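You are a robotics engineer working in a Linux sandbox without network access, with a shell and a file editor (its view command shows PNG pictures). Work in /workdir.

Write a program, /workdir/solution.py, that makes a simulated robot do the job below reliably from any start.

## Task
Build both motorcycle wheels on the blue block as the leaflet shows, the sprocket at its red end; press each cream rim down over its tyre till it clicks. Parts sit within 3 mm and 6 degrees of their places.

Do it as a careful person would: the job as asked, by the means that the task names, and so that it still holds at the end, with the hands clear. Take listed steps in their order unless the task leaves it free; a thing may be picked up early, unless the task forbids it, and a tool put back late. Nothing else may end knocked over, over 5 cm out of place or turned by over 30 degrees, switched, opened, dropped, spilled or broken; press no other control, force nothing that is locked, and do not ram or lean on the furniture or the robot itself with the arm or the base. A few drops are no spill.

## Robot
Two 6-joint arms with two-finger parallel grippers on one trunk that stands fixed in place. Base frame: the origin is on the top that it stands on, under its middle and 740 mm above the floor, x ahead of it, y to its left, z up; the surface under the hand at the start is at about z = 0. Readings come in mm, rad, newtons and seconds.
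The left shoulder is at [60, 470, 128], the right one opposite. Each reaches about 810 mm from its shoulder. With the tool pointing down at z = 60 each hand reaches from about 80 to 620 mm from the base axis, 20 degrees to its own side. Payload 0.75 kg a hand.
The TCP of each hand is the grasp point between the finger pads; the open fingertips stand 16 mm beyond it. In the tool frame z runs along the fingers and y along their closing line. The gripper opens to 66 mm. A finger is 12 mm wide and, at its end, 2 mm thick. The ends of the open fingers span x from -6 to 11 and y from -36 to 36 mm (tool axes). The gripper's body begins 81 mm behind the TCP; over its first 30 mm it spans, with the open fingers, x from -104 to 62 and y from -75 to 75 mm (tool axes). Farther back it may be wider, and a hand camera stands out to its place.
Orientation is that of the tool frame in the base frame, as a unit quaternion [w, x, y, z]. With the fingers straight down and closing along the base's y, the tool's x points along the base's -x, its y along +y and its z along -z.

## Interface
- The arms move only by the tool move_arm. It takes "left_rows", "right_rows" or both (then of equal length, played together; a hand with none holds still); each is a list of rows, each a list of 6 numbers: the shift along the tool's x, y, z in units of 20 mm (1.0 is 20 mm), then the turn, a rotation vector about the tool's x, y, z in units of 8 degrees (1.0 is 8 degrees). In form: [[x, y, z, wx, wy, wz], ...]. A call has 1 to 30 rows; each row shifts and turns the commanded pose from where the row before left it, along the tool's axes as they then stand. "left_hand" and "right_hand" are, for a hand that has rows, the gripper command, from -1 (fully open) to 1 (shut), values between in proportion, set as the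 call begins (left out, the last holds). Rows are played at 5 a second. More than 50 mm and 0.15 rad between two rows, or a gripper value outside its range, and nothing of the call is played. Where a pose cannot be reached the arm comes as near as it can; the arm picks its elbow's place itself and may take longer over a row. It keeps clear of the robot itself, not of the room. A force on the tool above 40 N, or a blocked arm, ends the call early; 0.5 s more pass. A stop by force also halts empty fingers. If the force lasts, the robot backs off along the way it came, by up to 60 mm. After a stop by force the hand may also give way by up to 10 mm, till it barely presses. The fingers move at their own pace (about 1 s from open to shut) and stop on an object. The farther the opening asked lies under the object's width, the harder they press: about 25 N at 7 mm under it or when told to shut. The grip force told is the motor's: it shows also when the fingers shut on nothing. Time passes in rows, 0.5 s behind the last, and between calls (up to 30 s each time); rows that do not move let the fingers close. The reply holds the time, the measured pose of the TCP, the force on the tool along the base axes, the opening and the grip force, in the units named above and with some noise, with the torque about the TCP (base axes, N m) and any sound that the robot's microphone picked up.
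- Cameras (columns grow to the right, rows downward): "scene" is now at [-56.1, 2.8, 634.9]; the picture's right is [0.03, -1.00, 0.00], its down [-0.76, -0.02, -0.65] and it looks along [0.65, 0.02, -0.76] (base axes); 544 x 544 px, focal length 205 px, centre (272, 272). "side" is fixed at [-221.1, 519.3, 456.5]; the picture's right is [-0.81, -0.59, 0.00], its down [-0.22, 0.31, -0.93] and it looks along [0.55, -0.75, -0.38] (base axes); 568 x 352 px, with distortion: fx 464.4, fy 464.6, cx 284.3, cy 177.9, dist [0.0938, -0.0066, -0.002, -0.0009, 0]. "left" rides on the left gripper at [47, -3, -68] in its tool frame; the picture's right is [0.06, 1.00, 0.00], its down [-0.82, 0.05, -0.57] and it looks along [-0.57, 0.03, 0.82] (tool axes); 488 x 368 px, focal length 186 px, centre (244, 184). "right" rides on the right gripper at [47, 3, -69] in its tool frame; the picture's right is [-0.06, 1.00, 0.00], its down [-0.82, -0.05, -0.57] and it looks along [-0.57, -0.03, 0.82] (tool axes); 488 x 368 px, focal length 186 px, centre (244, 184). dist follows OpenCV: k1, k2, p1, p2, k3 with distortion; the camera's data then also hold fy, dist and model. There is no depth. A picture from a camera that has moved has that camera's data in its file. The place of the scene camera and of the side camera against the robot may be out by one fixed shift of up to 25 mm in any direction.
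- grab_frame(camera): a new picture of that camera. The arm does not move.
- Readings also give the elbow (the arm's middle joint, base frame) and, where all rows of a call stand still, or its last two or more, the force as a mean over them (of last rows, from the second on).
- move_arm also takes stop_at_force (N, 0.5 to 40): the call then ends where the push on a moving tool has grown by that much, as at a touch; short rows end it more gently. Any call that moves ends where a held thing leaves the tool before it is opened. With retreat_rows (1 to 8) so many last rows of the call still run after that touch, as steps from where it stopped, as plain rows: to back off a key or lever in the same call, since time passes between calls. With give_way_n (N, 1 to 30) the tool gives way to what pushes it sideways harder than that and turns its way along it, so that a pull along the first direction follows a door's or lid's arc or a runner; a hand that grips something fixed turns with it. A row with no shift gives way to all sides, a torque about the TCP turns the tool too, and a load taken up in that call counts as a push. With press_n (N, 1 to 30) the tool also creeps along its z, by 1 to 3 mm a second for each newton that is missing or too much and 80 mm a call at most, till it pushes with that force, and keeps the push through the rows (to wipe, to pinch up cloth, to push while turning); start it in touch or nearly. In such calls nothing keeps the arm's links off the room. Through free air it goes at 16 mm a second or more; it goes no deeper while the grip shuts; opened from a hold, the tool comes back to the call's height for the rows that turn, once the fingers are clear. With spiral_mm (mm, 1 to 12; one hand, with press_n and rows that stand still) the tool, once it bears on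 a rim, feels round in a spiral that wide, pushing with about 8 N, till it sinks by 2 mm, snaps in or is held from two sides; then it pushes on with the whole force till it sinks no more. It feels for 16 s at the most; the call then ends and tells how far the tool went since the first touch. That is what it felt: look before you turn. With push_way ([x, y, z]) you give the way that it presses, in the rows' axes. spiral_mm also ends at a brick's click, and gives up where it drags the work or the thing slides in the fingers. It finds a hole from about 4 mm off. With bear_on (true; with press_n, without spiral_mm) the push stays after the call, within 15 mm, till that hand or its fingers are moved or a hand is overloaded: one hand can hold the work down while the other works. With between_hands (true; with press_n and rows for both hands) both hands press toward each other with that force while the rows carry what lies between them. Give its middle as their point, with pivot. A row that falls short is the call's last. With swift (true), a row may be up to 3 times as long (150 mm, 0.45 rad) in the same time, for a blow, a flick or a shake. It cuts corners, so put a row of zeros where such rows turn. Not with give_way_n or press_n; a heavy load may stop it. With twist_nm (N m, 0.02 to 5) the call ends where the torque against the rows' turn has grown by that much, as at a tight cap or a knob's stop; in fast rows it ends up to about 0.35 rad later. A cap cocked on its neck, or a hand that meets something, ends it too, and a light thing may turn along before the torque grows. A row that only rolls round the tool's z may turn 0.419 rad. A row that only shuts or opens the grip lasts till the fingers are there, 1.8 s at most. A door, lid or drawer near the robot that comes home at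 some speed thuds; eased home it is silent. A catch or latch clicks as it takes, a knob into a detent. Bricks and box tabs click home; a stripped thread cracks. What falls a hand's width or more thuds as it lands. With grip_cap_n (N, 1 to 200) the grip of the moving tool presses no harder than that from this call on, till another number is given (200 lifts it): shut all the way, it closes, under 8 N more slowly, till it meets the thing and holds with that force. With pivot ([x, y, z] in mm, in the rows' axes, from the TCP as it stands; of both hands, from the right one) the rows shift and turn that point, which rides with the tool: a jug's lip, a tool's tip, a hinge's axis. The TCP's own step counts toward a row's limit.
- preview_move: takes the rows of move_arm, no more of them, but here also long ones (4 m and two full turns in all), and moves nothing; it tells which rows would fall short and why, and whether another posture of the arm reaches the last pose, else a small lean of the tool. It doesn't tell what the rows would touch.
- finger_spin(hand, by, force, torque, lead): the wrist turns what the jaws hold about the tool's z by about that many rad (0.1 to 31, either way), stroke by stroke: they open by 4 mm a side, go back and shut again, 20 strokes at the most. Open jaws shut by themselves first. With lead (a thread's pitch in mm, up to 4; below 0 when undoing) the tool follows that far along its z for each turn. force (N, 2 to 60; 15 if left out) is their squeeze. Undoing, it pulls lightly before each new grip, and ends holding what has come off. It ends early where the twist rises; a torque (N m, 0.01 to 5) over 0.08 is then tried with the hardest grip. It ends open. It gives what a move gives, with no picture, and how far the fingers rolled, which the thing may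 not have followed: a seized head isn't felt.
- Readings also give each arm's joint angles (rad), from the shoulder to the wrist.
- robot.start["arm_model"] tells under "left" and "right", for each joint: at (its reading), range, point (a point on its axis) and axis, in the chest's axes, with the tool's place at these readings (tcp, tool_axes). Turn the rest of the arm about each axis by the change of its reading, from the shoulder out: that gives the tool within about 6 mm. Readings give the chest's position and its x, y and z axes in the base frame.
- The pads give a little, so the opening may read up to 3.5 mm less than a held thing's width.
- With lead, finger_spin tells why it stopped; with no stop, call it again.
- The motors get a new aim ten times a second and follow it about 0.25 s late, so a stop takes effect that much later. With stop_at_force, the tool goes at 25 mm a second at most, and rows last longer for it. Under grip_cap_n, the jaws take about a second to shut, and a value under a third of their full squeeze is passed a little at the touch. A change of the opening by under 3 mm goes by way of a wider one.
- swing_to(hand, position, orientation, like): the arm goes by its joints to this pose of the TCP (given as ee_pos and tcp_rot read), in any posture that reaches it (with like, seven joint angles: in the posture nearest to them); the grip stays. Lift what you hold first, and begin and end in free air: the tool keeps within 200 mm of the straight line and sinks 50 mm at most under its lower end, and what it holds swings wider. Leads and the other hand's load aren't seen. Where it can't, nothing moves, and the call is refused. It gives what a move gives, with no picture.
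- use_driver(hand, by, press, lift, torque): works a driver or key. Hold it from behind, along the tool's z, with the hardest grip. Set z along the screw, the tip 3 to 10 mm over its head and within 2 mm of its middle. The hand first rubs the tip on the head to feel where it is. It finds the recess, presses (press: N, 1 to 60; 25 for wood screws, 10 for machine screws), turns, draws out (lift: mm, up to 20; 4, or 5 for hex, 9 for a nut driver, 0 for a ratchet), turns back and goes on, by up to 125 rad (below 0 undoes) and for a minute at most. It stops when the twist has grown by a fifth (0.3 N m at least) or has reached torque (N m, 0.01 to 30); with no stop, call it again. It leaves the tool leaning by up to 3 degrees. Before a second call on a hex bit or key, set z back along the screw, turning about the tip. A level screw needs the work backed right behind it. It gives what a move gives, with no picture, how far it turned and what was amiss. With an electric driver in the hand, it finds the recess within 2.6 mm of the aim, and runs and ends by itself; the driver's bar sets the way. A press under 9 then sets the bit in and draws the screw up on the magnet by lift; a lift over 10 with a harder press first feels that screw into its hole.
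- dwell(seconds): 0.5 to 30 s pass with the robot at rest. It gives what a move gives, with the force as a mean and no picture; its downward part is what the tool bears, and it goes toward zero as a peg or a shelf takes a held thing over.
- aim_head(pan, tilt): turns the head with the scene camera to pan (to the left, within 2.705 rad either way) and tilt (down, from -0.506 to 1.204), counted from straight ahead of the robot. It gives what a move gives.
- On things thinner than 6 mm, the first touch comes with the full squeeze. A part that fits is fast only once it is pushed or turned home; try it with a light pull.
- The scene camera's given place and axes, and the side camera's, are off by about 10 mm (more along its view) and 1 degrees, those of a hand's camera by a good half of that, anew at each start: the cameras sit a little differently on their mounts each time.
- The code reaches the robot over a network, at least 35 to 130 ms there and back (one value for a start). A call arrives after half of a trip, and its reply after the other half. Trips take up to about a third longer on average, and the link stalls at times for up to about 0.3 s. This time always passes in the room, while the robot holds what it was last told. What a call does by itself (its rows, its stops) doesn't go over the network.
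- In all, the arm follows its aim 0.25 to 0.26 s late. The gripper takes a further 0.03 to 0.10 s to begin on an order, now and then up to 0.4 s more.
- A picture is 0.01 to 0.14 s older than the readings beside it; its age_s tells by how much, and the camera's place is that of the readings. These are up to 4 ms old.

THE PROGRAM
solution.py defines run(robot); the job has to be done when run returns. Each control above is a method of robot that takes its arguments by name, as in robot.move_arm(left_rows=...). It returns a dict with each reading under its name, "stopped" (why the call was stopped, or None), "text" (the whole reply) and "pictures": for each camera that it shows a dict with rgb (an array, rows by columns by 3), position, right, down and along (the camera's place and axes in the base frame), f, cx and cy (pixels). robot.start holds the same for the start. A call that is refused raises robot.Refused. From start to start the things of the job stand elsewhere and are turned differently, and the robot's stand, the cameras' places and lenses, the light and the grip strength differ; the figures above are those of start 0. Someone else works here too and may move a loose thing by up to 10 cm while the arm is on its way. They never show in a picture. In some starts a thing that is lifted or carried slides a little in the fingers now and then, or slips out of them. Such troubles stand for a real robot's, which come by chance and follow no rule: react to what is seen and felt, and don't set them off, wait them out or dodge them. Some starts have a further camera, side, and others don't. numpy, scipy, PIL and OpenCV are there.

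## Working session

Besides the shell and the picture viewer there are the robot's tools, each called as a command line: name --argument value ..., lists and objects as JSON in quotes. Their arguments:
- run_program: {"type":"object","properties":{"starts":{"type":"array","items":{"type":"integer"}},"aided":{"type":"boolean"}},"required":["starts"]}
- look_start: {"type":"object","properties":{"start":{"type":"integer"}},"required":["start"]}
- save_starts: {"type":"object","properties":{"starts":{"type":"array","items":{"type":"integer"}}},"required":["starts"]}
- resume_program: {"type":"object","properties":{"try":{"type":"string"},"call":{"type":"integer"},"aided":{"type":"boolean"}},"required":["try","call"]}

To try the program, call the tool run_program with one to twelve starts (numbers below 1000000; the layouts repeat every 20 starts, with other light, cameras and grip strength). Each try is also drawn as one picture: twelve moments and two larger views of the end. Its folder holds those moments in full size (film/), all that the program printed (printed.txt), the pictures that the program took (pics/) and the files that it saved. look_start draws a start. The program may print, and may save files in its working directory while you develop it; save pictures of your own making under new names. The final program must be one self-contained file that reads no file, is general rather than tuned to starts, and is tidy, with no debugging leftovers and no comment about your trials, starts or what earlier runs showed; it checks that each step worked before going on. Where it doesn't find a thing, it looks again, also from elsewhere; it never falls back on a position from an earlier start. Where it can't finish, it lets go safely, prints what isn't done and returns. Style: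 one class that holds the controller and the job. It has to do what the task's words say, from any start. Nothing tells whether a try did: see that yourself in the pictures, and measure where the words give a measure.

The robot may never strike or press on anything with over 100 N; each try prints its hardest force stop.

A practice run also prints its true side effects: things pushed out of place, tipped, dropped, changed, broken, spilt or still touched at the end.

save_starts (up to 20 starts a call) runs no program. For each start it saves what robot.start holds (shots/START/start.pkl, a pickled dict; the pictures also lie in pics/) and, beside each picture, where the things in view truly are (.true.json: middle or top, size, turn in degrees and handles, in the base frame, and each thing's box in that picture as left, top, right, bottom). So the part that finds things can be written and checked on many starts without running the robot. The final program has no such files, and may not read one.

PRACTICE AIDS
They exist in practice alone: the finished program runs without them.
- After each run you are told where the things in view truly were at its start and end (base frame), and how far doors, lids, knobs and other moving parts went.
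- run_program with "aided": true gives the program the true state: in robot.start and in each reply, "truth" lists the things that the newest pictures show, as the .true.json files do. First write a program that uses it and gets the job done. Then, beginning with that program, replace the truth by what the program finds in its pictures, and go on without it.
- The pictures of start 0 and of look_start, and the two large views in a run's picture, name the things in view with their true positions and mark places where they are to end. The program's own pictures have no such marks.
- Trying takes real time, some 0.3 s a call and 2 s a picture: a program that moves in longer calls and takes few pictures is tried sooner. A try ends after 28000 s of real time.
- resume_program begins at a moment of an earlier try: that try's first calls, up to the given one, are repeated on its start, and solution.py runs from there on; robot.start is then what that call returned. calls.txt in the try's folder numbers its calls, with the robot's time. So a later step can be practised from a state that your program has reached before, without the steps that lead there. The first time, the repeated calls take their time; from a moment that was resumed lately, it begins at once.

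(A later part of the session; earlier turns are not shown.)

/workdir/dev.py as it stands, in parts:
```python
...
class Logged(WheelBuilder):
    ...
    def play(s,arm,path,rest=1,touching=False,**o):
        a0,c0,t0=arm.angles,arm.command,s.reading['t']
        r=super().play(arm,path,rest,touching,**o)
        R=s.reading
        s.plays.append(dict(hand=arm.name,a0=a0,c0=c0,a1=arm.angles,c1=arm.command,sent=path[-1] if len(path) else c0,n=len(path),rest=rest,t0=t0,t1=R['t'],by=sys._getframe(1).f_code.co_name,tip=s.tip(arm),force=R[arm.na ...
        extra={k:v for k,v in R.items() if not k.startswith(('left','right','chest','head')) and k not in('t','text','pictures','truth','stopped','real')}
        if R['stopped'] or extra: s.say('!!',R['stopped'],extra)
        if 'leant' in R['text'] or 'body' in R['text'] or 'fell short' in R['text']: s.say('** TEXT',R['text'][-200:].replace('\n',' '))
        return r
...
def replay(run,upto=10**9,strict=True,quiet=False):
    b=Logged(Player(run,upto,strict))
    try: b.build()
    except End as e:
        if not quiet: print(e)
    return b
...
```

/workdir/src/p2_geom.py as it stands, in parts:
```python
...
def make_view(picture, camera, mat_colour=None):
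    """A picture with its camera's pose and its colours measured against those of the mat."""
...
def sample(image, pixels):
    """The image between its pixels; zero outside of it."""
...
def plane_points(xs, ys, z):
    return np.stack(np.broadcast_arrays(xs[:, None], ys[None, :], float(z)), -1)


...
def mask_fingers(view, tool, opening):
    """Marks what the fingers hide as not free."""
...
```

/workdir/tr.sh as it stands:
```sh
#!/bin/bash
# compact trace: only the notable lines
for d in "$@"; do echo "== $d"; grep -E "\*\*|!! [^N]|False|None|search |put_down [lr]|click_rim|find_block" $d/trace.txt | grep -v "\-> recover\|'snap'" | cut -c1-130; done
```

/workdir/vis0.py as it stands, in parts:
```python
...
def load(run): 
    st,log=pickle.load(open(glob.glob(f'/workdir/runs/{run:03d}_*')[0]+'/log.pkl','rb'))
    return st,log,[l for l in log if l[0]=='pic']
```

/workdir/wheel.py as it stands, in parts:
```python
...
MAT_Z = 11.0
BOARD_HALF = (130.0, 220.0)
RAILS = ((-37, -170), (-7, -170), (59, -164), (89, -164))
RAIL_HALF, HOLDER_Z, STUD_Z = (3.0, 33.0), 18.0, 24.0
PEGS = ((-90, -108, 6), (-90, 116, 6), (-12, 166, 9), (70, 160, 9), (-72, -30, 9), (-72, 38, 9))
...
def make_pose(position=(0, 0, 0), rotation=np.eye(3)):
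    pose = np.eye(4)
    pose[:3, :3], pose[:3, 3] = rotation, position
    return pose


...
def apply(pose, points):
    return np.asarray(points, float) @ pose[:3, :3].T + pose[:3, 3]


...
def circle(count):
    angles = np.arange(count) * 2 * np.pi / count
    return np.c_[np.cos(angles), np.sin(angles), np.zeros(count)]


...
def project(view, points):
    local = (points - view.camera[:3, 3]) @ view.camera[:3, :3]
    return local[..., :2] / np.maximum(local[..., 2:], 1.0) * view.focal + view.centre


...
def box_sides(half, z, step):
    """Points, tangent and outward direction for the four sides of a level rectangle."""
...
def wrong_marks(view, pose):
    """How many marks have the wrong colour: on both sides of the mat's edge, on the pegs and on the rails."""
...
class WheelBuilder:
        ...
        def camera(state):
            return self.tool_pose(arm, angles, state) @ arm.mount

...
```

run_program --starts '[37,40,41,42,43,44,45,46,47,48,49,50]'

```text
start 37: the program ran to its end; ended at 646 s after 489 calls; force stops 0; side effects: none; picture: runs/028_start37/film.png
truly, at the start (base frame, mm): brake drum middle [253.0, -12.0, 23.0], turned -90.0 degrees; chain sprocket middle [253.0, -80.0, 23.0], turned -90.0 degrees; grey wheel core middle [201.0, 141.0, 16.0], turned 76.0 degrees; treaded tyre middle [411.0, -311.0, 6.0], turned 178.0 degrees; grey wheel core middle [357.0, 149.0, 16.0], turned 177.0 degrees; treaded tyre middle [220.0, -283.0, 14.0], turned -14.0 degrees; cream wheel rim middle [439.0, 87.0, 17.0], turned -24.0 degrees; cream wheel rim middle [350.0, 81.0, 17.0], turned -109.0 degrees; wheel block middle [355.0, -50.0, 34.0], turned -90.0 degrees; wheel project board middle [325.0, -50.0, 12.0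], turned -90.0 degrees; wheel leaflet middle [597.0, -97.0, 133.0], turned -89.0 degrees
truly, at the end (base frame, mm): brake drum middle [355.0, -6.0, 34.0], turned -90.0 degrees; chain sprocket middle [355.0, -94.0, 34.0], turned -90.0 degrees; grey wheel core middle [355.0, -94.0, 43.0], turned 76.0 degrees; treaded tyre middle [355.0, -6.0, 46.0], turned 161.0 degrees; grey wheel core middle [355.0, -6.0, 43.0], turned 152.0 degrees; treaded tyre middle [355.0, -94.0, 46.0], turned -23.0 degrees; cream wheel rim middle [355.0, -6.0, 55.0], turned -24.0 degrees; cream wheel rim middle [355.0, -94.0, 55.0], turned 13.0 degrees; red tape gun middle [369.0, -606.0, 29.0], turned 10.0 degrees; wheel block middle [355.0, -50.0, 34.0], turned -90.0 degrees; wheel project board middle [325.0, -50.0, 12.0], turned -90.0 degrees; address label middle [360.0, -790.0, 75.0], turned -90.0 degrees
Both wheels are built and have clicked.

start 40: the program ran to its end; ended at 671 s after 517 calls; force stops 0; side effects: none; picture: runs/028_start40/film.png
truly, at the start (base frame, mm): brake drum middle [253.0, -12.0, 23.0], turned -90.0 degrees; chain sprocket middle [253.0, -80.0, 23.0], turned -90.0 degrees; grey wheel core middle [338.0, 199.0, 5.0], turned 2.0 degrees; treaded tyre middle [348.0, -277.0, 15.0], turned 43.0 degrees; grey wheel core middle [372.0, 94.0, 20.0], turned -32.0 degrees; treaded tyre middle [206.0, -258.0, 16.0], turned 23.0 degrees; cream wheel rim middle [199.0, -120.0, 17.0], turned 5.0 degrees; cream wheel rim middle [267.0, -159.0, 17.0], turned 99.0 degrees; wheel block middle [355.0, -50.0, 34.0], turned -90.0 degrees; wheel project board middle [325.0, -50.0, 12.0], turned -90.0 degrees; wheel leaflet middle [592.0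, -75.0, 133.0], turned -88.0 degrees
truly, at the end (base frame, mm): brake drum middle [355.0, -6.0, 34.0], turned -90.0 degrees; chain sprocket middle [355.0, -94.0, 34.0], turned -90.0 degrees; grey wheel core middle [355.0, -6.0, 43.0], turned 2.0 degrees; treaded tyre middle [355.0, -6.0, 46.0], turned -3.0 degrees; grey wheel core middle [355.0, -94.0, 43.0], turned -29.0 degrees; treaded tyre middle [355.0, -94.0, 46.0], turned 25.0 degrees; cream wheel rim middle [355.0, -94.0, 55.0], turned 4.0 degrees; cream wheel rim middle [355.0, -6.0, 55.0], turned -90.0 degrees; red tape gun middle [369.0, -606.0, 29.0], turned 10.0 degrees; wheel block middle [355.0, -50.0, 34.0], turned -90.0 degrees; wheel project board middle [325.0, -50.0, 12.0], turned -90.0 degrees; address label middle [360.0, -790.0, 75.0], turned -90.0 degrees; brown carton left top flap middle [215.0, -795.0, 9.0], turned to 0.0 degrees (shut 90.0, open 0.0); label feeder middle [386.0, -790.0, 38.0], turned -90.0 degrees
truly, parts that move: brown carton left top flap turns from 90 (shut) to 0 (open) degrees: 0 at the start, 0 to 0 on the way, 0 at the end
Both wheels are built and have clicked.

start 41: the program ran to its end; ended at 654 s after 486 calls; force stops 0; side effects: none; picture: runs/028_start41/film.png
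truly, at the start (base frame, mm): brake drum middle [253.0, 38.0, 23.0], turned -90.0 degrees; chain sprocket middle [253.0, -30.0, 23.0], turned -90.0 degrees; grey wheel core middle [431.0, 249.0, 5.0], turned 18.0 degrees; treaded tyre middle [416.0, -157.0, 24.0], turned -131.0 degrees; grey wheel core middle [269.0, 188.0, 16.0], turned -143.0 degrees; treaded tyre middle [270.0, -202.0, 21.0], turned 17.0 degrees; cream wheel rim middle [180.0, 187.0, 12.0], turned 48.0 degrees; cream wheel rim middle [163.0, -148.0, 6.0], turned -143.0 degrees; wheel block middle [355.0, 0.0, 34.0], turned -90.0 degrees; wheel project board middle [325.0, 0.0, 12.0], turned -90.0 degrees; wheel leaflet middle [596.0, -22.0, 133.0], turned -92.0 degrees
truly, at the end (base frame, mm): brake drum middle [355.0, 44.0, 34.0], turned -80.0 degrees; chain sprocket middle [355.0, -44.0, 34.0], turned -89.0 degrees; grey wheel core middle [355.0, -44.0, 43.0], turned -81.0 degrees; treaded tyre middle [355.0, 44.0, 46.0], turned 158.0 degrees; grey wheel core middle [355.0, 44.0, 43.0], turned -142.0 degrees; treaded tyre middle [355.0, -44.0, 46.0], turned 16.0 degrees; cream wheel rim middle [355.0, 44.0, 55.0], turned 47.0 degrees; cream wheel rim middle [355.0, -44.0, 55.0], turned -143.0 degrees; red tape gun middle [369.0, -556.0, 29.0], turned 10.0 degrees; address label middle [360.0, -740.0, 75.0], turned -90.0 degrees; brown carton left top flap middle [215.0, -745.0, 9.0], turned to 0.0 degrees (shut 90.0, open 0.0); label feeder middle [386.0, -740.0, 38.0], turned -90.0 degrees; brown carton left wall middle [125.0, -745.0, 9.0], turned to 2.0 degrees (shut 90.0, open 0.0); brown carton front top flap middle [219.0, -780.0, 2.0], turned to 0.0 degrees (shut 90.0, open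 0.0)
truly, parts that move: brown carton left top flap turns from 90 (shut) to 0 (open) degrees: 0 at the start, 0 to 0 on the way, 0 at the end; brown carton left wall turns from 90 (shut) to 0 (open) degrees: 2 at the start, 2 to 2 on the way, 2 at the end; brown carton front top flap turns from 90 (shut) to 0 (open) degrees: 0 at the start, 0 to 0 on the way, 0 at the end
Both wheels are built and have clicked.

start 42: the program ran to its end; ended at 613 s after 457 calls; force stops 0; side effects: none; picture: runs/028_start42/film.png
truly, at the start (base frame, mm): brake drum middle [153.0, -12.0, 23.0], turned -90.0 degrees; chain sprocket middle [153.0, -80.0, 23.0], turned -90.0 degrees; grey wheel core middle [242.0, 85.0, 16.0], turned 147.0 degrees; treaded tyre middle [321.0, -231.0, 21.0], turned -108.0 degrees; grey wheel core middle [344.0, 183.0, 12.0], turned -8.0 degrees; treaded tyre middle [197.0, -258.0, 22.0], turned 13.0 degrees; cream wheel rim middle [221.0, 196.0, 6.0], turned -130.0 degrees; cream wheel rim middle [39.0, -175.0, 6.0], turned 23.0 degrees; wheel leaflet middle [508.0, -23.0, 133.0], turned -90.0 degrees; wheel block middle [255.0, -50.0, 34.0], turned -90.0 degrees; wheel project board middle [225.0, -50.0, 12.0], turned -90.0 degrees
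truly, at the end (base frame, mm): brake drum middle [255.0, -6.0, 34.0], turned -91.0 degrees; chain sprocket middle [256.0, -93.0, 34.0], turned -90.0 degrees; grey wheel core middle [255.0, -6.0, 43.0], turned 149.0 degrees; treaded tyre middle [255.0, -6.0, 46.0], turned -26.0 degrees; grey wheel core middle [255.0, -94.0, 43.0], turned -11.0 degrees; treaded tyre middle [255.0, -94.0, 46.0], turned 4.0 degrees; cream wheel rim middle [255.0, -6.0, 55.0], turned -128.0 degrees; cream wheel rim middle [255.0, -94.0, 55.0], turned 24.0 degrees; red tape gun middle [269.0, -606.0, 29.0], turned 10.0 degrees; wheel block middle [255.0, -50.0, 34.0], turned -90.0 degrees; wheel project board middle [225.0, -50.0, 12.0], turned -90.0 degrees; address label middle [260.0, -790.0, 75.0], turned -90.0 degrees; label feeder middle [286.0, -790.0, 38.0], turned -90.0 degrees
Both wheels are built and have clicked.

start 43: the program ran to its end; ended at 523 s after 392 calls; force stops 0; side effects: none; picture: runs/028_start43/film.png
truly, at the start (base frame, mm): brake drum middle [203.0, 38.0, 23.0], turned -90.0 degrees; chain sprocket middle [203.0, -30.0, 23.0], turned -90.0 degrees; grey wheel core middle [389.0, -122.0, 16.0], turned 65.0 degrees; treaded tyre middle [359.0, -248.0, 11.0], turned 86.0 degrees; grey wheel core middle [241.0, 259.0, 5.0], turned -84.0 degrees; treaded tyre middle [109.0, -109.0, 6.0], turned -128.0 degrees; cream wheel rim middle [153.0, 113.0, 17.0], turned -64.0 degrees; cream wheel rim middle [222.0, -94.0, 17.0], turned -77.0 degrees; wheel block middle [305.0, 0.0, 34.0], turned -90.0 degrees; wheel project board middle [275.0, 0.0, 12.0], turned -90.0 degrees; wheel leaflet middle [555.0, 45.0, 133.0], turned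 -88.0 degrees
truly, at the end (base frame, mm): brake drum middle [305.0, 44.0, 34.0], turned -89.0 degrees; chain sprocket middle [305.0, -44.0, 34.0], turned -90.0 degrees; grey wheel core middle [305.0, -44.0, 43.0], turned 64.0 degrees; treaded tyre middle [305.0, -44.0, 46.0], turned 86.0 degrees; grey wheel core middle [305.0, 44.0, 43.0], turned -80.0 degrees; treaded tyre middle [305.0, 44.0, 46.0], turned -128.0 degrees; cream wheel rim middle [305.0, 44.0, 55.0], turned -64.0 degrees; cream wheel rim middle [305.0, -44.0, 55.0], turned -76.0 degrees; red tape gun middle [319.0, -556.0, 29.0], turned 10.0 degrees; address label middle [310.0, -740.0, 75.0], turned -90.0 degrees; label feeder middle [336.0, -740.0, 38.0], turned -90.0 degrees; brown carton left top flap middle [165.0, -745.0, 9.0], turned to 0.0 degrees (shut 90.0, open 0.0); brown carton left wall middle [75.0, -745.0, 9.0], turned to 2.0 degrees (shut 90.0, open 0.0); brown carton front top flap middle [169.0, -780.0, 2.0], turned to 0.0 degrees (shut 90.0, open 0.0)
truly, parts that move: brown carton left top flap turns from 90 (shut) to 0 (open) degrees: 0 at the start, 0 to 0 on the way, 0 at the end; brown carton left wall turns from 90 (shut) to 0 (open) degrees: 2 at the start, 2 to 2 on the way, 2 at the end; brown carton front top flap turns from 90 (shut) to 0 (open) degrees: 0 at the start, 0 to 0 on the way, 0 at the end
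Both wheels are built and have clicked.

start 44: the program ran to its end; ended at 613 s after 470 calls; force stops 1, the hardest at 41 N; side effects: none; picture: runs/028_start44/film.png
truly, at the start (base frame, mm): brake drum middle [203.0, -12.0, 23.0], turned -90.0 degrees; chain sprocket middle [203.0, -80.0, 23.0], turned -90.0 degrees; grey wheel core middle [345.0, 110.0, 23.0], turned -90.0 degrees; treaded tyre middle [280.0, -188.0, 21.0], turned 101.0 degrees; grey wheel core middle [240.0, 81.0, 16.0], turned -4.0 degrees; treaded tyre middle [300.0, -307.0, 6.0], turned 95.0 degrees; cream wheel rim middle [308.0, 194.0, 6.0], turned 129.0 degrees; cream wheel rim middle [134.0, -169.0, 13.0], turned -19.0 degrees; wheel block middle [305.0, -50.0, 34.0], turned -90.0 degrees; wheel project board middle [275.0, -50.0, 12.0], turned -90.0 degrees; wheel leaflet middle [534.0, -123.0, 133.0], turned -89.0 degrees
truly, at the end (base frame, mm): brake drum middle [306.0, -5.0, 34.0], turned -119.0 degrees; chain sprocket middle [305.0, -93.0, 34.0], turned -89.0 degrees; grey wheel core middle [305.0, -94.0, 43.0], turned -87.0 degrees; treaded tyre middle [305.0, -94.0, 46.0], turned 101.0 degrees; grey wheel core middle [305.0, -6.0, 43.0], turned -1.0 degrees; treaded tyre middle [305.0, -5.0, 46.0], turned 96.0 degrees; cream wheel rim middle [305.0, -6.0, 55.0], turned 129.0 degrees; cream wheel rim middle [305.0, -94.0, 55.0], turned -60.0 degrees; red tape gun middle [319.0, -606.0, 29.0], turned 10.0 degrees; wheel block middle [305.0, -49.0, 34.0], turned -90.0 degrees; wheel leaflet middle [534.0, -123.0, 133.0], turned -89.0 degrees; wheel project board middle [275.0, -50.0, 12.0], turned -90.0 degrees; address label middle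 [310.0, -790.0, 75.0], turned -90.0 degrees; label feeder middle [336.0, -790.0, 38.0], turned -90.0 degrees
Both wheels are built and have clicked.

start 45: the program ran to its end; ended at 538 s after 403 calls; force stops 0; side effects: none; picture: runs/028_start45/film.png
truly, at the start (base frame, mm): brake drum middle [153.0, -12.0, 23.0], turned -90.0 degrees; chain sprocket middle [153.0, -80.0, 23.0], turned -90.0 degrees; grey wheel core middle [286.0, 186.0, 12.0], turned 166.0 degrees; treaded tyre middle [40.0, -189.0, 6.0], turned -165.0 degrees; grey wheel core middle [259.0, 101.0, 16.0], turned 132.0 degrees; treaded tyre middle [195.0, -314.0, 6.0], turned -116.0 degrees; cream wheel rim middle [132.0, 138.0, 17.0], turned -78.0 degrees; cream wheel rim middle [297.0, -261.0, 20.0], turned -27.0 degrees; wheel leaflet middle [484.0, -20.0, 133.0], turned -90.0 degrees; wheel block middle [255.0, -50.0, 34.0], turned -90.0 degrees; wheel project board middle [225.0, -50.0, 12.0], turned -90.0 degrees
truly, at the end (base frame, mm): brake drum middle [255.0, -6.0, 34.0], turned -90.0 degrees; chain sprocket middle [255.0, -94.0, 34.0], turned -90.0 degrees; grey wheel core middle [255.0, -94.0, 43.0], turned 165.0 degrees; treaded tyre middle [255.0, -94.0, 46.0], turned -165.0 degrees; grey wheel core middle [255.0, -6.0, 43.0], turned 135.0 degrees; treaded tyre middle [255.0, -6.0, 46.0], turned -115.0 degrees; cream wheel rim middle [255.0, -6.0, 55.0], turned -78.0 degrees; cream wheel rim middle [255.0, -94.0, 55.0], turned -29.0 degrees; red tape gun middle [269.0, -606.0, 29.0], turned 10.0 degrees; wheel block middle [255.0, -50.0, 34.0], turned -90.0 degrees; wheel project board middle [225.0, -50.0, 12.0], turned -90.0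 degrees; address label middle [260.0, -790.0, 75.0], turned -90.0 degrees; label feeder middle [286.0, -790.0, 38.0], turned -90.0 degrees
Both wheels are built and have clicked.

start 46: the program ran to its end; ended at 543 s after 427 calls; force stops 0; side effects: none; picture: runs/028_start46/film.png
truly, at the start (base frame, mm): brake drum middle [203.0, 88.0, 23.0], turned -90.0 degrees; chain sprocket middle [203.0, 20.0, 23.0], turned -90.0 degrees; grey wheel core middle [322.0, 302.0, 5.0], turned -170.0 degrees; treaded tyre middle [308.0, -206.0, 6.0], turned -162.0 degrees; grey wheel core middle [187.0, 237.0, 16.0], turned -46.0 degrees; treaded tyre middle [198.0, -109.0, 17.0], turned -101.0 degrees; cream wheel rim middle [269.0, 253.0, 17.0], turned 106.0 degrees; cream wheel rim middle [167.0, 146.0, 19.0], turned 163.0 degrees; red tape gun middle [319.0, -506.0, 29.0], turned 10.0 degrees; address label middle [310.0, -690.0, 75.0], turned -90.0 degrees; label feeder middle [336.0, -690.0, 38.0], turned -90.0 degrees; brown carton left top flap middle [165.0, -695.0, 9.0], turned to 0.0 degrees (shut 90.0, open 0.0); brown carton front top flap middle [169.0, -730.0, 2.0], turned to 0.0 degrees (shut 90.0, open 0.0); brown carton left wall middle [75.0, -695.0, 9.0], turned to 2.0 degrees (shut 90.0, open 0.0)
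truly, at the end (base frame, mm): brake drum middle [305.0, 94.0, 34.0], turned -90.0 degrees; chain sprocket middle [305.0, 6.0, 34.0], turned -90.0 degrees; grey wheel core middle [305.0, 6.0, 43.0], turned 110.0 degrees; treaded tyre middle [305.0, 6.0, 46.0], turned -163.0 degrees; grey wheel core middle [305.0, 94.0, 43.0], turned -34.0 degrees; treaded tyre middle [305.0, 94.0, 46.0], turned -101.0 degrees; cream wheel rim middle [305.0, 6.0, 55.0], turned 106.0 degrees; cream wheel rim middle [305.0, 94.0, 55.0], turned 163.0 degrees; red tape gun middle [319.0, -506.0, 29.0], turned 10.0 degrees; address label middle [310.0, -690.0, 75.0], turned -90.0 degrees; label feeder middle [336.0, -690.0, 38.0], turned -90.0 degrees; brown carton left top flap middle [165.0, -695.0, 9.0], turned to 0.0 degrees (shut 90.0, open 0.0); brown carton left wall middle [75.0, -695.0, 9.0], turned to 2.0 degrees (shut 90.0, open 0.0); brown carton front top flap middle [169.0, -730.0, 2.0], turned to 0.0 degrees (shut 90.0, open 0.0); wheel block middle [305.0, 50.0, 34.0], turned -90.0 degrees; wheel project board middle [275.0, 50.0, 12.0], turned -90.0 degrees
truly, parts that move: brown carton left top flap turns from 90 (shut) to 0 (open) degrees: 0 at the start, 0 to 0 on the way, 0 at the end; brown carton front top flap turns from 90 (shut) to 0 (open) degrees: 0 at the start, 0 to 0 on the way, 0 at the end; brown carton left wall turns from 90 (shut) to 0 (open) degrees: 2 at the start, 2 to 2 on the way, 2 at the end
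Both wheels are built and have clicked.

start 47: the program ran to its end; ended at 530 s after 407 calls; force stops 0; side effects: none; picture: runs/028_start47/film.png
truly, at the start (base frame, mm): brake drum middle [153.0, -12.0, 23.0], turned -90.0 degrees; chain sprocket middle [153.0, -80.0, 23.0], turned -90.0 degrees; grey wheel core middle [323.0, 169.0, 16.0], turned -43.0 degrees; treaded tyre middle [310.0, -313.0, 6.0], turned -167.0 degrees; grey wheel core middle [267.0, 88.0, 16.0], turned -50.0 degrees; treaded tyre middle [136.0, -235.0, 17.0], turned 87.0 degrees; cream wheel rim middle [140.0, 163.0, 17.0], turned -151.0 degrees; cream wheel rim middle [40.0, -152.0, 6.0], turned -21.0 degrees; wheel leaflet middle [486.0, -119.0, 133.0], turned -93.0 degrees; wheel block middle [255.0, -50.0, 34.0], turned -90.0 degrees; wheel project board middle [225.0, -50.0, 12.0], turned -90.0 degrees
truly, at the end (base frame, mm): brake drum middle [255.0, -6.0, 34.0], turned -90.0 degrees; chain sprocket middle [256.0, -93.0, 34.0], turned -90.0 degrees; grey wheel core middle [255.0, -6.0, 43.0], turned -43.0 degrees; treaded tyre middle [256.0, -93.0, 46.0], turned -167.0 degrees; grey wheel core middle [255.0, -94.0, 43.0], turned -50.0 degrees; treaded tyre middle [255.0, -6.0, 46.0], turned 46.0 degrees; cream wheel rim middle [255.0, -6.0, 55.0], turned -149.0 degrees; cream wheel rim middle [255.0, -94.0, 55.0], turned -21.0 degrees; red tape gun middle [269.0, -606.0, 29.0], turned 10.0 degrees; wheel leaflet middle [486.0, -119.0, 133.0], turned -93.0 degrees; wheel block middle [255.0, -50.0, 34.0], turned -90.0 degrees; address label middle [260.0, -790.0, 75.0], turned -90.0 degrees; wheel project board middle [225.0, -50.0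, 12.0], turned -90.0 degrees; label feeder middle [286.0, -790.0, 38.0], turned -90.0 degrees
Both wheels are built and have clicked.

start 48: the program ran to its end; ended at 556 s after 421 calls; force stops 0; side effects: none; picture: runs/028_start48/film.png
truly, at the start (base frame, mm): brake drum middle [253.0, -12.0, 23.0], turned -90.0 degrees; chain sprocket middle [253.0, -80.0, 23.0], turned -90.0 degrees; grey wheel core middle [436.0, 34.0, 16.0], turned 90.0 degrees; treaded tyre middle [241.0, -176.0, 21.0], turned 64.0 degrees; grey wheel core middle [275.0, 161.0, 16.0], turned 160.0 degrees; treaded tyre middle [351.0, -297.0, 11.0], turned 165.0 degrees; cream wheel rim middle [162.0, -205.0, 6.0], turned 90.0 degrees; cream wheel rim middle [275.0, 86.0, 17.0], turned -5.0 degrees; wheel block middle [355.0, -50.0, 34.0], turned -90.0 degrees; wheel project board middle [325.0, -50.0, 12.0], turned -90.0 degrees; wheel leaflet middle [589.0, -18.0, 133.0], turned -93.0 degrees
truly, at the end (base frame, mm): brake drum middle [356.0, -6.0, 34.0], turned -60.0 degrees; chain sprocket middle [355.0, -94.0, 34.0], turned -91.0 degrees; grey wheel core middle [355.0, -94.0, 43.0], turned 90.0 degrees; treaded tyre middle [355.0, -94.0, 46.0], turned 63.0 degrees; grey wheel core middle [355.0, -5.0, 43.0], turned 158.0 degrees; treaded tyre middle [355.0, -6.0, 46.0], turned -125.0 degrees; cream wheel rim middle [355.0, -94.0, 55.0], turned 90.0 degrees; cream wheel rim middle [355.0, -5.0, 55.0], turned -5.0 degrees; red tape gun middle [369.0, -606.0, 29.0], turned 10.0 degrees; address label middle [360.0, -790.0, 75.0], turned -90.0 degrees; wheel block middle [355.0, -50.0, 34.0], turned -90.0 degrees; wheel project board middle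 [325.0, -50.0, 12.0], turned -90.0 degrees; brown carton left top flap middle [215.0, -795.0, 9.0], turned to 0.0 degrees (shut 90.0, open 0.0)
truly, parts that move: brown carton left top flap turns from 90 (shut) to 0 (open) degrees: 0 at the start, 0 to 0 on the way, 0 at the end
Both wheels are built and have clicked.

start 49: the program ran to its end; ended at 542 s after 415 calls; force stops 0; side effects: none; picture: runs/028_start49/film.png
truly, at the start (base frame, mm): brake drum middle [253.0, -12.0, 23.0], turned -90.0 degrees; chain sprocket middle [253.0, -80.0, 23.0], turned -90.0 degrees; grey wheel core middle [282.0, 111.0, 20.0], turned 33.0 degrees; treaded tyre middle [423.0, -266.0, 19.0], turned 83.0 degrees; grey wheel core middle [421.0, 199.0, 5.0], turned 1.0 degrees; treaded tyre middle [273.0, -232.0, 22.0], turned 178.0 degrees; cream wheel rim middle [189.0, -186.0, 15.0], turned -134.0 degrees; cream wheel rim middle [198.0, -34.0, 17.0], turned -90.0 degrees; wheel block middle [355.0, -50.0, 34.0], turned -90.0 degrees; wheel project board middle [325.0, -50.0, 12.0], turned -90.0 degrees; wheel leaflet middle [590.0, -40.0, 133.0], turned -96.0 degrees
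truly, at the end (base frame, mm): brake drum middle [355.0, -5.0, 34.0], turned -91.0 degrees; chain sprocket middle [356.0, -93.0, 34.0], turned -91.0 degrees; grey wheel core middle [355.0, -6.0, 43.0], turned 31.0 degrees; treaded tyre middle [355.0, -93.0, 46.0], turned 135.0 degrees; grey wheel core middle [355.0, -94.0, 43.0], turned -120.0 degrees; treaded tyre middle [355.0, -6.0, 46.0], turned -134.0 degrees; cream wheel rim middle [355.0, -6.0, 55.0], turned -135.0 degrees; cream wheel rim middle [355.0, -94.0, 55.0], turned -90.0 degrees; red tape gun middle [369.0, -606.0, 29.0], turned 10.0 degrees; wheel block middle [355.0, -49.0, 34.0], turned -90.0 degrees; wheel project board middle [325.0, -50.0, 12.0], turned -90.0 degrees; address label middle [360.0, -790.0, 75.0], turned -90.0 degrees; brown carton left top flap middle [215.0, -795.0, 9.0], turned to 0.0 degrees (shut 90.0, open 0.0)
truly, parts that move: brown carton left top flap turns from 90 (shut) to 0 (open) degrees: 0 at the start, 0 to 0 on the way, 0 at the end
Both wheels are built and have clicked.

start 50: the program ran to its end; ended at 750 s after 572 calls; force stops 0; side effects: none; picture: runs/028_start50/film.png
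truly, at the start (base frame, mm): brake drum middle [253.0, 88.0, 23.0], turned -90.0 degrees; chain sprocket middle [253.0, 20.0, 23.0], turned -90.0 degrees; grey wheel core middle [201.0, 139.0, 16.0], turned -77.0 degrees; treaded tyre middle [431.0, -148.0, 21.0], turned 76.0 degrees; grey wheel core middle [225.0, 241.0, 16.0], turned 7.0 degrees; treaded tyre middle [309.0, -196.0, 12.0], turned 166.0 degrees; cream wheel rim middle [376.0, 306.0, 6.0], turned 135.0 degrees; cream wheel rim middle [199.0, -115.0, 17.0], turned 57.0 degrees; red tape gun middle [369.0, -506.0, 29.0], turned 10.0 degrees; address label middle [360.0, -690.0, 75.0], turned -90.0 degrees; label feeder middle [386.0, -690.0, 38.0], turned -90.0 degrees; brown carton left top flap middle [215.0, -695.0, 9.0], turned to 0.0 degrees (shut 90.0, open 0.0)
truly, at the end (base frame, mm): brake drum middle [355.0, 93.0, 34.0], turned -80.0 degrees; chain sprocket middle [355.0, 6.0, 34.0], turned -90.0 degrees; grey wheel core middle [355.0, 94.0, 43.0], turned -77.0 degrees; treaded tyre middle [355.0, 6.0, 46.0], turned 37.0 degrees; grey wheel core middle [355.0, 6.0, 43.0], turned 7.0 degrees; treaded tyre middle [355.0, 94.0, 46.0], turned 136.0 degrees; cream wheel rim middle [355.0, 94.0, 55.0], turned 135.0 degrees; cream wheel rim middle [355.0, 6.0, 55.0], turned 56.0 degrees; red tape gun middle [369.0, -506.0, 29.0], turned 10.0 degrees; address label middle [360.0, -690.0, 75.0], turned -90.0 degrees; brown carton left top flap middle [215.0, -695.0, 9.0], turned to 0.0 degrees (shut 90.0, open 0.0); label feeder middle [386.0, -690.0, 38.0], turned -90.0 degrees; brown carton left wall middle [125.0, -695.0, 9.0], turned to 2.0 degrees (shut 90.0, open 0.0); brown carton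 front top flap middle [219.0, -730.0, 2.0], turned to 0.0 degrees (shut 90.0, open 0.0); brown carton middle [125.0, -730.0, 2.0], turned -90.0 degrees; wheel block middle [355.0, 50.0, 34.0], turned -90.0 degrees
truly, parts that move: brown carton left top flap turns from 90 (shut) to 0 (open) degrees: 0 at the start, 0 to 0 on the way, 0 at the end; brown carton left bottom flap turns from 90 (shut) to 0 (open) degrees: 0 at the start, 0 to 0 on the way, 0 at the end; brown carton left wall turns from 90 (shut) to 0 (open) degrees: 2 at the start, 2 to 2 on the way, 2 at the end; brown carton front top flap turns from 90 (shut) to 0 (open) degrees: 0 at the start, 0 to 0 on the way, 0 at the end
Both wheels are built and have clicked.
```

```bash
cd /workdir && cp wheel.py good_v5.py && rm -rf src_v5 && cp -r src src_v5; ./tr.sh runs/028* | grep -v "mount False\|put_down"; grep -n -B14 -A14 "!! [^N]" runs/028_start44/trace.txt | cut -c1-190
```

```text
== runs/028_start37
== runs/028_start40
 367.9 c274  v39    view sight_part tracked False [-0. -0.  0.]
 373.3 c279  v40    view pick tracked False [-0. -0.  0.]
 596.3 c459  v65    !! stopped in row 11 (right hand): the held thing left the tool; the commanded pose is now the measured one {'
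 596.3 c459  v65    carry False [[-58, -109, 51], [-44, 15, 42]]
== runs/028_start41
 265.5 c188  v30    view approach tracked False [ 0.  0. -0.]
 267.7 c190  v31    view sight_part tracked False [ 0.  0. -0.]
 279.0 c202  v32    view sight_part tracked False [ 0.  0. -0.]
 282.2 c205  v33    view pick tracked False [ 0.  0. -0.]
== runs/028_start42
== runs/028_start43
== runs/028_start44
 362.0 c276  v40    push_home False
 475.5 c371  v53    !! stopped in row 2 (right hand): the force on the tool passed its limit at 41 N (the readings are from after 
 475.5 c371  v53    settle n=4 False miss [ 2.41 -1.27 -4.41] z 14.12
 475.5 c371  v53  -> pick False
 477.4 c372  v53    !! None {'stops so far': '1, the hardest at 41 N'}
 479.4 c373  v53    !! None {'stops so far': '1, the hardest at 41 N'}
 481.2 c374  v53    !! None {'stops so far': '1, the hardest at 41 N'}
 482.6 c375  v53    !! None {'stops so far': '1, the hardest at 41 N'}
 485.1 c377  v54    !! None {'stops so far': '1, the hardest at 41 N'}
 490.8 c379  v55    !! None {'stops so far': '1, the hardest at 41 N'}
 494.2 c380  v55    !! None {'stops so far': '1, the hardest at 41 N'}
 495.6 c381  v55    !! None {'stops so far': '1, the hardest at 41 N'}
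 498.0 c383  v56    !! None {'stops so far': '1, the hardest at 41 N'}
 499.4 c385  v57    !! None {'stops so far': '1, the hardest at 41 N'}
 500.4 c386  v57    !! None {'stops so far': '1, the hardest at 41 N'}
 501.4 c387  v57    !! None {'stops so far': '1, the hardest at 41 N'}
 502.4 c388  v57    !! None {'stops so far': '1, the hardest at 41 N'}
 503.4 c389  v57    !! None {'stops so far': '1, the hardest at 41 N'}
 504.4 c390  v57    !! None {'stops so far': '1, the hardest at 41 N'}
 505.6 c392  v58    !! None {'stops so far': '1, the hardest at 41 N'}
 506.6 c393  v58    !! None {'stops so far': '1, the hardest at 41 N'}
 507.6 c394  v58    !! None {'stops so far': '1, the hardest at 41 N'}
 508.6 c395  v58    !! None {'stops so far': '1, the hardest at 41 N'}
 509.7 c396  v58    !! None {'stops so far': '1, the hardest at 41 N'}
 510.7 c397  v58    !! None {'stops so far': '1, the hardest at 41 N'}
 512.7 c398  v58    !! None {'stops so far': '1, the hardest at 41 N'}
 514.8 c400  v59    !! None {'stops so far': '1, the hardest at 41 N'}
 516.5 c401  v59    !! None {'stops so far': '1, the hardest at 41 N'}
 519.1 c402  v59    !! None {'stops so far': '1, the hardest at 41 N'}
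 520.5 c403  v59    !! None {'stops so far': '1, the hardest at 41 N'}
 522.9 c404  v59    !! None {'stops so far': '1, the hardest at 41 N'}
 524.5 c406  v60    !! None {'stops so far': '1, the hardest at 41 N'}
 525.5 c407  v60    !! None {'stops so far': '1, the hardest at 41 N'}
 526.5 c408  v60    !! None {'stops so far': '1, the hardest at 41 N'}
 527.4 c409  v60    !! None {'stops so far': '1, the hardest at 41 N'}
 528.4 c410  v60    !! None {'stops so far': '1, the hardest at 41 N'}
 529.4 c411  v60    !! None {'stops so far': '1, the hardest at 41 N'}
 530.4 c412  v60    !! None {'stops so far': '1, the hardest at 41 N'}
 531.4 c413  v60    !! None {'stops so far': '1, the hardest at 41 N'}
 532.4 c414  v60    !! None {'stops so far': '1, the hardest at 41 N'}
 533.5 c416  v61    !! None {'stops so far': '1, the hardest at 41 N'}
 534.5 c417  v61    !! None {'stops so far': '1, the hardest at 41 N'}
 535.5 c418  v61    !! None {'stops so far': '1, the hardest at 41 N'}
 536.5 c419  v61    !! None {'stops so far': '1, the hardest at 41 N'}
 538.5 c421  v61      !! None {'stops so far': '1, the hardest at 41 N'}
 540.3 c422  v61    !! None {'stops so far': '1, the hardest at 41 N'}
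 542.3 c423  v61    !! None {'stops so far': '1, the hardest at 41 N'}
 543.7 c424  v61    !! None {'stops so far': '1, the hardest at 41 N'}
 545.1 c425  v61    !! None {'stops so far': '1, the hardest at 41 N'}
 546.9 c427  v62    !! None {'stops so far': '1, the hardest at 41 N'}
 551.5 c428  v62    !! None {'stops so far': '1, the hardest at 41 N'}
 555.4 c429  v62    !! None {'stops so far': '1, the hardest at 41 N'}
 561.2 c430  v62    !! None {'stops so far': '1, the hardest at 41 N'}
 563.6 c431  v62    !! None {'stops so far': '1, the hardest at 41 N'}
 564.8 c432  v62    !! None {'stops so far': '1, the hardest at 41 N'}
 567.9 c434  v63    !! None {'stops so far': '1, the hardest at 41 N'}
 569.4 c436  v64    !! None {'stops so far': '1, the hardest at 41 N'}
 570.3 c437  v64    !! None {'stops so far': '1, the hardest at 41 N'}
 571.5 c438  v64    !! None {'stops so far': '1, the hardest at 41 N'}
 572.5 c439  v64    !! None {'stops so far': '1, the hardest at 41 N'}
 573.6 c440  v64    !! None {'stops so far': '1, the hardest at 41 N'}
 574.9 c442  v65    !! None {'stops so far': '1, the hardest at 41 N'}
 576.8 c443  v65    !! None {'stops so far': '1, the hardest at 41 N'}
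 579.0 c445  v66    !! None {'stops so far': '1, the hardest at 41 N'}
 580.7 c446  v66    !! None {'stops so far': '1, the hardest at 41 N'}
 583.9 c447  v66    !! None {'stops so far': '1, the hardest at 41 N'}
 585.5 c448  v66    !! None {'stops so far': '1, the hardest at 41 N'}
 587.4 c449  v66    !! None {'stops so far': '1, the hardest at 41 N'}
 589.0 c451  v67    !! None {'stops so far': '1, the hardest at 41 N'}
 590.0 c452  v67    !! None {'stops so far': '1, the hardest at 41 N'}
 591.2 c454  v68    !! None {'stops so far': '1, the hardest at 41 N'}
 592.2 c455  v68    !! None {'stops so far': '1, the hardest at 41 N'}
 593.2 c456  v68    !! None {'stops so far': '1, the hardest at 41 N'}
 594.2 c457  v68    !! None {'stops so far': '1, the hardest at 41 N'}
 595.2 c458  v68    !! None {'stops so far': '1, the hardest at 41 N'}
 596.2 c459  v68    !! None {'stops so far': '1, the hardest at 41 N'}
 597.2 c460  v68    !! None {'stops so far': '1, the hardest at 41 N'}
 599.1 c462  v68    !! None {'stops so far': '1, the hardest at 41 N'}
 600.2 c463  v68    !! None {'stops so far': '1, the hardest at 41 N'}
 601.2 c464  v68      !! None {'stops so far': '1, the hardest at 41 N'}
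 603.0 c465  v68    !! None {'stops so far': '1, the hardest at 41 N'}
 605.0 c466  v68    !! None {'stops so far': '1, the hardest at 41 N'}
 606.4 c467  v68    !! None {'stops so far': '1, the hardest at 41 N'}
 607.8 c468  v68    !! None {'stops so far': '1, the hardest at 41 N'}
 612.8 c470  v69  !! None {'stops so far': '1, the hardest at 41 N'}
== runs/028_start45
== runs/028_start46
 415.3 c316  v47    push_home False
== runs/028_start47
 236.7 c168  v28  -> pick False
== runs/028_start48
 117.0 c75   v13    is_seated False [0.79 0.48 0.  ] 2.5 0.84
 305.0 c220  v36  -> pick False
 365.7 c271  v44    push_home False
 413.0 c313  v50    view sight_part tracked False [-0.  0.  0.]
 416.1 c316  v51    view pick tracked False [-0.  0. -0.]
== runs/028_start49
 232.0 c168  v28    view approach tracked False [-0. -0. -0.]
 234.4 c170  v29    view sight_part tracked False [-0. -0.  0.]
 239.6 c176  v30    view sight_part tracked False [-0. -0.  0.]
 243.7 c180  v31    view pick tracked False [-0. -0. -0.]
== runs/028_start50
 295.5 c219  v33    settle n=12 False miss [ 0.11 -0.47  3.69] z 55.31
 295.5 c219  v33    thread False
 482.4 c361  v54    push_home False
 536.9 c406  v59    view sight_part tracked False [ 0.  0. -0.]
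 651.2 c492  v74    view pick tracked False [-0.  0.  0.]
117- 437.7 c342  v49    check_load sc 0.79 blk 1 held [ 0.2  -0.25  4.65] [0.66 2.54] w 60.0 block [0.21 0.1 ] 0.05
118- 437.7 c342  v49    settle n=0 True miss [-0.05 -0.4   0.09] z 50.71
119- 441.9 c346  v49    lower n=4 -0.43 miss [-0.4   0.3   0.43] z 44.37
120- 445.8 c350  v49    lower n=4 0.4 miss [-0.28 -1.05 -0.4 ] z 39.6
121- 445.8 c350  v49    push_home True
122- 445.8 c350  v49    thread True
123- 452.4 c355  v50    is_seated True [ 0.19  0.34 -0.06] 1.31 0.8
124- 452.4 c355  v50  -> mount True
125- 452.4 c355  v50  plan_job ('right', 'rim', 'front', 0.0) ri(33,245,6) ri(-141,-119,13)
126- 452.4 c355  v50  pick right rim[-141.33 -119.06   13.21] tilt 22
127- 467.5 c363  v52    sight_part True [-139.34 -118.95    7.18] tilt 21.54 4
128- 468.9 c364  v52    settle n=0 True miss [0.51 0.23 1.12] z 23.18
129- 470.9 c367  v53    view sight_part tracked True [-0.   10.02  0.05]
130- 470.9 c367  v53    sight_part True [-138.75 -112.89    0.92] tilt 26.21 1
131: 475.5 c371  v53    !! stopped in row 2 (right hand): the force on the tool passed its limit at 41 N (the readings are from after the stop); the commanded pose is now the measured one {'
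132- 475.5 c371  v53    settle n=4 False miss [ 2.41 -1.27 -4.41] z 14.12
133- 475.5 c371  v53  -> pick False
134- 475.5 c371  v53  recover right
135- 477.4 c372  v53    !! None {'stops so far': '1, the hardest at 41 N'}
136- 479.4 c373  v53    !! None {'stops so far': '1, the hardest at 41 N'}
137- 481.2 c374  v53    !! None {'stops so far': '1, the hardest at 41 N'}
138- 482.6 c375  v53    !! None {'stops so far': '1, the hardest at 41 N'}
139- 482.6 c376  v54    view let_go tracked True [-0.13 -9.46 -0.12]
140- 485.1 c377  v54    !! None {'stops so far': '1, the hardest at 41 N'}
141- 485.1 c378  v55  -> recover False
142- 485.1 c378  v55  plan_job ('left', 'rim', 'front', 0.7) ri(33,245,6) ri(-142,-118,13)
143- 485.1 c378  v55  pick left rim[ 33.27 244.8    6.01] tilt 0
144- 490.8 c379  v55    !! None {'stops so far': '1, the hardest at 41 N'}
145- 494.2 c380  v55    !! None {'stops so far': '1, the hardest at 41 N'}
```

```bash
cd /workdir && sed -i "s/'stopped','real')/'stopped','real','stops so far')/" dev.py; awk '$1>265 && $1<345' runs/028_start50/trace.txt | cut -c1-170; ls -la runs/028_start44/*.pkl; cat > t39.py <<'E'
import sys,pickle; sys.path.insert(0,'/workdir')
import wheel
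from dev import *
orig=wheel.fit_board; store=[]
def fb(view,block,spread,lost):
    store.append((view,view.camera.copy(),block,spread,lost)); return orig(view,block,spread,lost)
wheel.fit_board=fb
b=replay('runs/028_start44',upto=368)
view,cam,block,spread,lost=store[-1]; view.camera=cam
print(len(store),lost,np.sqrt(np.diag(spread)),[i for i,s in enumerate(store) if s[4]])
pickle.dump(store[-1],open('alias44.pkl','wb'))
fit=orig(view,block,spread,lost); eye=cam[:3,3]
print(apply(fit.pose,eye)-eye)
ims=[]
for d in ((0,0,0),(0,10,0),(0,-10,0)):
    p=fit.pose@make_pose(d); print(d,wrong_marks(view,p),apply(p,eye)-eye)
    im=view.rgb.astype(np.uint8).copy()
    sides=list(box_sides(BOARD_HALF,MAT_Z,6))
    for pts,col in [(s[0]-5*s[2],(255,0,0)) for s in sides]+[(s[0]+4*s[2],(0,0,255)) for s in sides]+[([x,y,HOLDER_Z]+circle(8)*r/2,(0,0,255)) for x,y,r in PEGS]+[(np.linspace([x, y - 29, HOLDER_Z - 2], [x, y + 29, HOLDER_Z - 2], 8),(0,0,255)) for x, y in RAILS]:
        for q in project(view,apply(p,pts)):
            if np.abs(q).max()<2000: cv2.circle(im,tuple(int(x) for x in q),2,col,-1)
    ims.append(im)
cv2.imwrite('v/a.png',np.hstack(ims)[...,::-1])
E
python3 t39.py
```

```text
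 273.5 c196  v31    carry True [[-103, 196, 46], [-40, -42, 44], [-42, -43, 67], [30, -45, 78]]
 273.5 c197  v32    check_load sc 0.96 blk 1 held [-0.54  0.17  4.47] [ 1.7  -1.04] w 40.9 block [0.21 0.04] -0.0
 283.1 c206  v32    settle n=8 True miss [ 0.41 -0.6  -0.15] z 59.65
 283.1 c207  v33    check_load sc 0.98 blk 1 held [-0.38  0.07  4.37] [ 1.11 -0.6 ] w 40.9 block [0.24 0.05] 0.02
 295.5 c219  v33    settle n=12 False miss [ 0.11 -0.47  3.69] z 55.31
 295.5 c219  v33    thread False
 295.5 c219  v33  -> mount False
 295.5 c219  v33  recover left
 295.5 c219  v33    put_down left
 300.5 c221  v33      carry True [[27, -41, 68], [-110, -60, 75]]
 300.5 c222  v34      check_load sc 0.99 blk 1 held [-0.53  0.12  4.47] [ 1.84 -0.8 ] w 40.9 block [0.19 0.05] 0.03
 313.3 c233  v34      lower n=10 1.5 miss [-0.29  0.01 -1.5 ] z 11.5
 320.1 c238  v35    -> put_down True
 320.1 c238  v35  -> recover False
 320.1 c238  v35  plan_job ('left', 'core', 'rear', 0.7) ri(51,257,6) ty(-16,-246,11) ty(106,-198,21) ri(-126,-165,17) co(-109,-60,17)
 320.1 c238  v35  pick left core[-108.69  -59.88   17.07] tilt 1
 329.1 c244  v37    sight_part True [-108.69  -59.89   10.82] tilt 0.62 3
 335.7 c250  v37    settle n=5 True miss [-0.33  0.67  1.15] z 25.27
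 337.7 c253  v38    sight_part True [-108.7  -59.8   11.2] tilt 0.42 4
 339.0 c254  v38    settle n=1 True miss [-0.44  0.61  0.25] z 14.95
 343.2 c257  v39  -> pick True
 343.2 c257  v39  mount left rear
-rw-r--r-- 1 agent agent 41560070 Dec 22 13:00 runs/028_start44/calls.pkl
-rw-r--r-- 1 agent agent 37436689 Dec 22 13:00 runs/028_start44/log.pkl
end
53 False [3.18 3.19 3.06 0.01 0.01 0.01] [0, 3]
[ -0.06 -10.34  -0.31]
(0, 0, 0) 12.188477 [ -0.06 -10.34  -0.31]
(0, 10, 0) 34.081055 [-0.05 -0.34 -0.3 ]
(0, -10, 0) 59.09668 [ -0.06 -20.34  -0.32]
```

View /workdir/v/a.png

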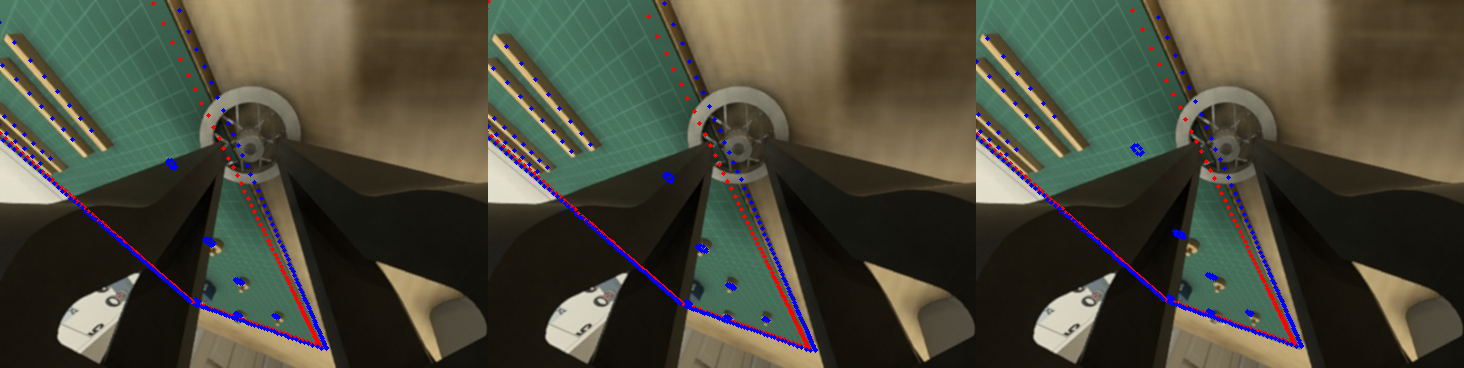

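```bash
cd /workdir && cat > t40.py <<'E'
import sys,pickle,glob; sys.path.insert(0,'/workdir')
from dev import *
sides=list(box_sides(BOARD_HALF,MAT_Z,6))
inside=np.vstack([p-5*o for p,_,o in sides])
outside=np.vstack([p+4*o for p,_,o in sides]+[[x,y,HOLDER_Z]+circle(8)*r/2 for x,y,r in PEGS]+[np.linspace([x, y - 29, HOLDER_Z - 2], [x, y + 29, HOLDER_Z - 2], 8) for x, y in RAILS])
P=np.vstack([inside,outside]); isin=np.arange(len(P))<len(inside)
shifts=plane_points(np.array([0.,-10,10]),np.array([0.,-10,10]),0).reshape(-1,3)
out=[]
for f in sorted(glob.glob('runs/02[478]*/log.pkl'))[int(sys.argv[1])::2]:
    for i,v in enumerate(pickle.load(open(f,'rb'))['views']):
        if not v['tracked']: continue
        view=make_view(v['pic'],v['camera'],v['mat_colour']); mask_fingers(view,v['tool'],v['width'])
        pts=P[None]+shifts[:,None]; px=project(view,pts)
        w=np.where(isin,sample(view.masks['wood']*view.free,px),sample(view.masks['mat']*view.free,px))
        sight=view.camera[:3,3]-P; d=np.linalg.norm(sight,axis=1)
        out.append((f[5:-8],i,v['tag'],w.astype(np.float16),(view.focal*sight[:,2]/d**2).astype(np.float32),v['innov']))
pickle.dump(out,open('marks%s.pkl'%sys.argv[1],'wb'))
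E
(python3 t40.py 0 & python3 t40.py 1; wait); cat > t41.py <<'E'
import pickle,numpy as np
np.set_printoptions(suppress=True,linewidth=200,precision=1)
D=pickle.load(open('marks0.pkl','rb'))+pickle.load(open('marks1.pkl','rb'))
print(len(D))
bad=[(d[0],d[1],d[2],d[5][:3]) for d in D if np.linalg.norm(d[5][:2])>4.5 and d[1]>5]
print(bad)
D=[d for d in D if not (d[0]=='028_start44' and d[1]==52)]
for name,f in [('all',lambda s:1+0*s)]+[('>%.2f'%t,lambda s,t=t:s>t) for t in (0.3,0.4,0.5,0.6,0.8)]:
    M=np.array([d[3].astype(float)@f(d[4]) for d in D]); adv=M[:,1:].min(1)-M[:,0]
    print(name,'true marks pct',np.percentile(M[:,0],[50,90,99,100]),'advantage pct',np.percentile(adv,[0,0.2,1,5,10,25,50]),'n<-5',(adv<-5).sum(),'share>10 %.2f'%(adv>10).mean(),'share>5 %.2f'%(adv>5).mean())
E
python3 t41.py
```

```text
2091
[('027_start31', 31, 'check_load', array([ 1. , -5.5,  2.2])), ('027_start37', 6, 'get_ready', array([-10.8,   1.8,   0.1])), ('028_start40', 51, 'check_load', array([-7.1,  0.2,  0.4])), ('028_start44', 52, 'sight_part', array([-0., 10.,  0.])), ('028_start44', 53, 'let_go', array([-0.1, -9.5, -0.1]))]
all true marks pct [ 0.4  9.4 24.9 45.4] advantage pct [-6.7 -1.   1.   5.5  9.3 16.5 25.7] n<-5 1 share>10 0.89 share>5 0.96
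>0.30 true marks pct [ 0.   1.5  4.2 26.7] advantage pct [-0.9 -0.2  0.   2.   4.   7.  13.9] n<-5 0 share>10 0.64 share>5 0.85
>0.40 true marks pct [ 0.   1.   3.4 26.6] advantage pct [-0.5 -0.2  0.   1.   3.5  6.  10.7] n<-5 0 share>10 0.53 share>5 0.81
>0.50 true marks pct [ 0.   0.3  3.1 17.4] advantage pct [-1.  -0.2  0.   0.   2.   5.1  9. ] n<-5 0 share>10 0.47 share>5 0.76
>0.60 true marks pct [ 0.   0.   3.  10.3] advantage pct [-1.1 -0.4  0.   0.   1.   5.   7.7] n<-5 0 share>10 0.38 share>5 0.72
>0.80 true marks pct [ 0.   0.   2.  10.3] advantage pct [-1.7 -0.8 -0.   0.   0.   0.   3. ] n<-5 0 share>10 0.12 share>5 0.39
```

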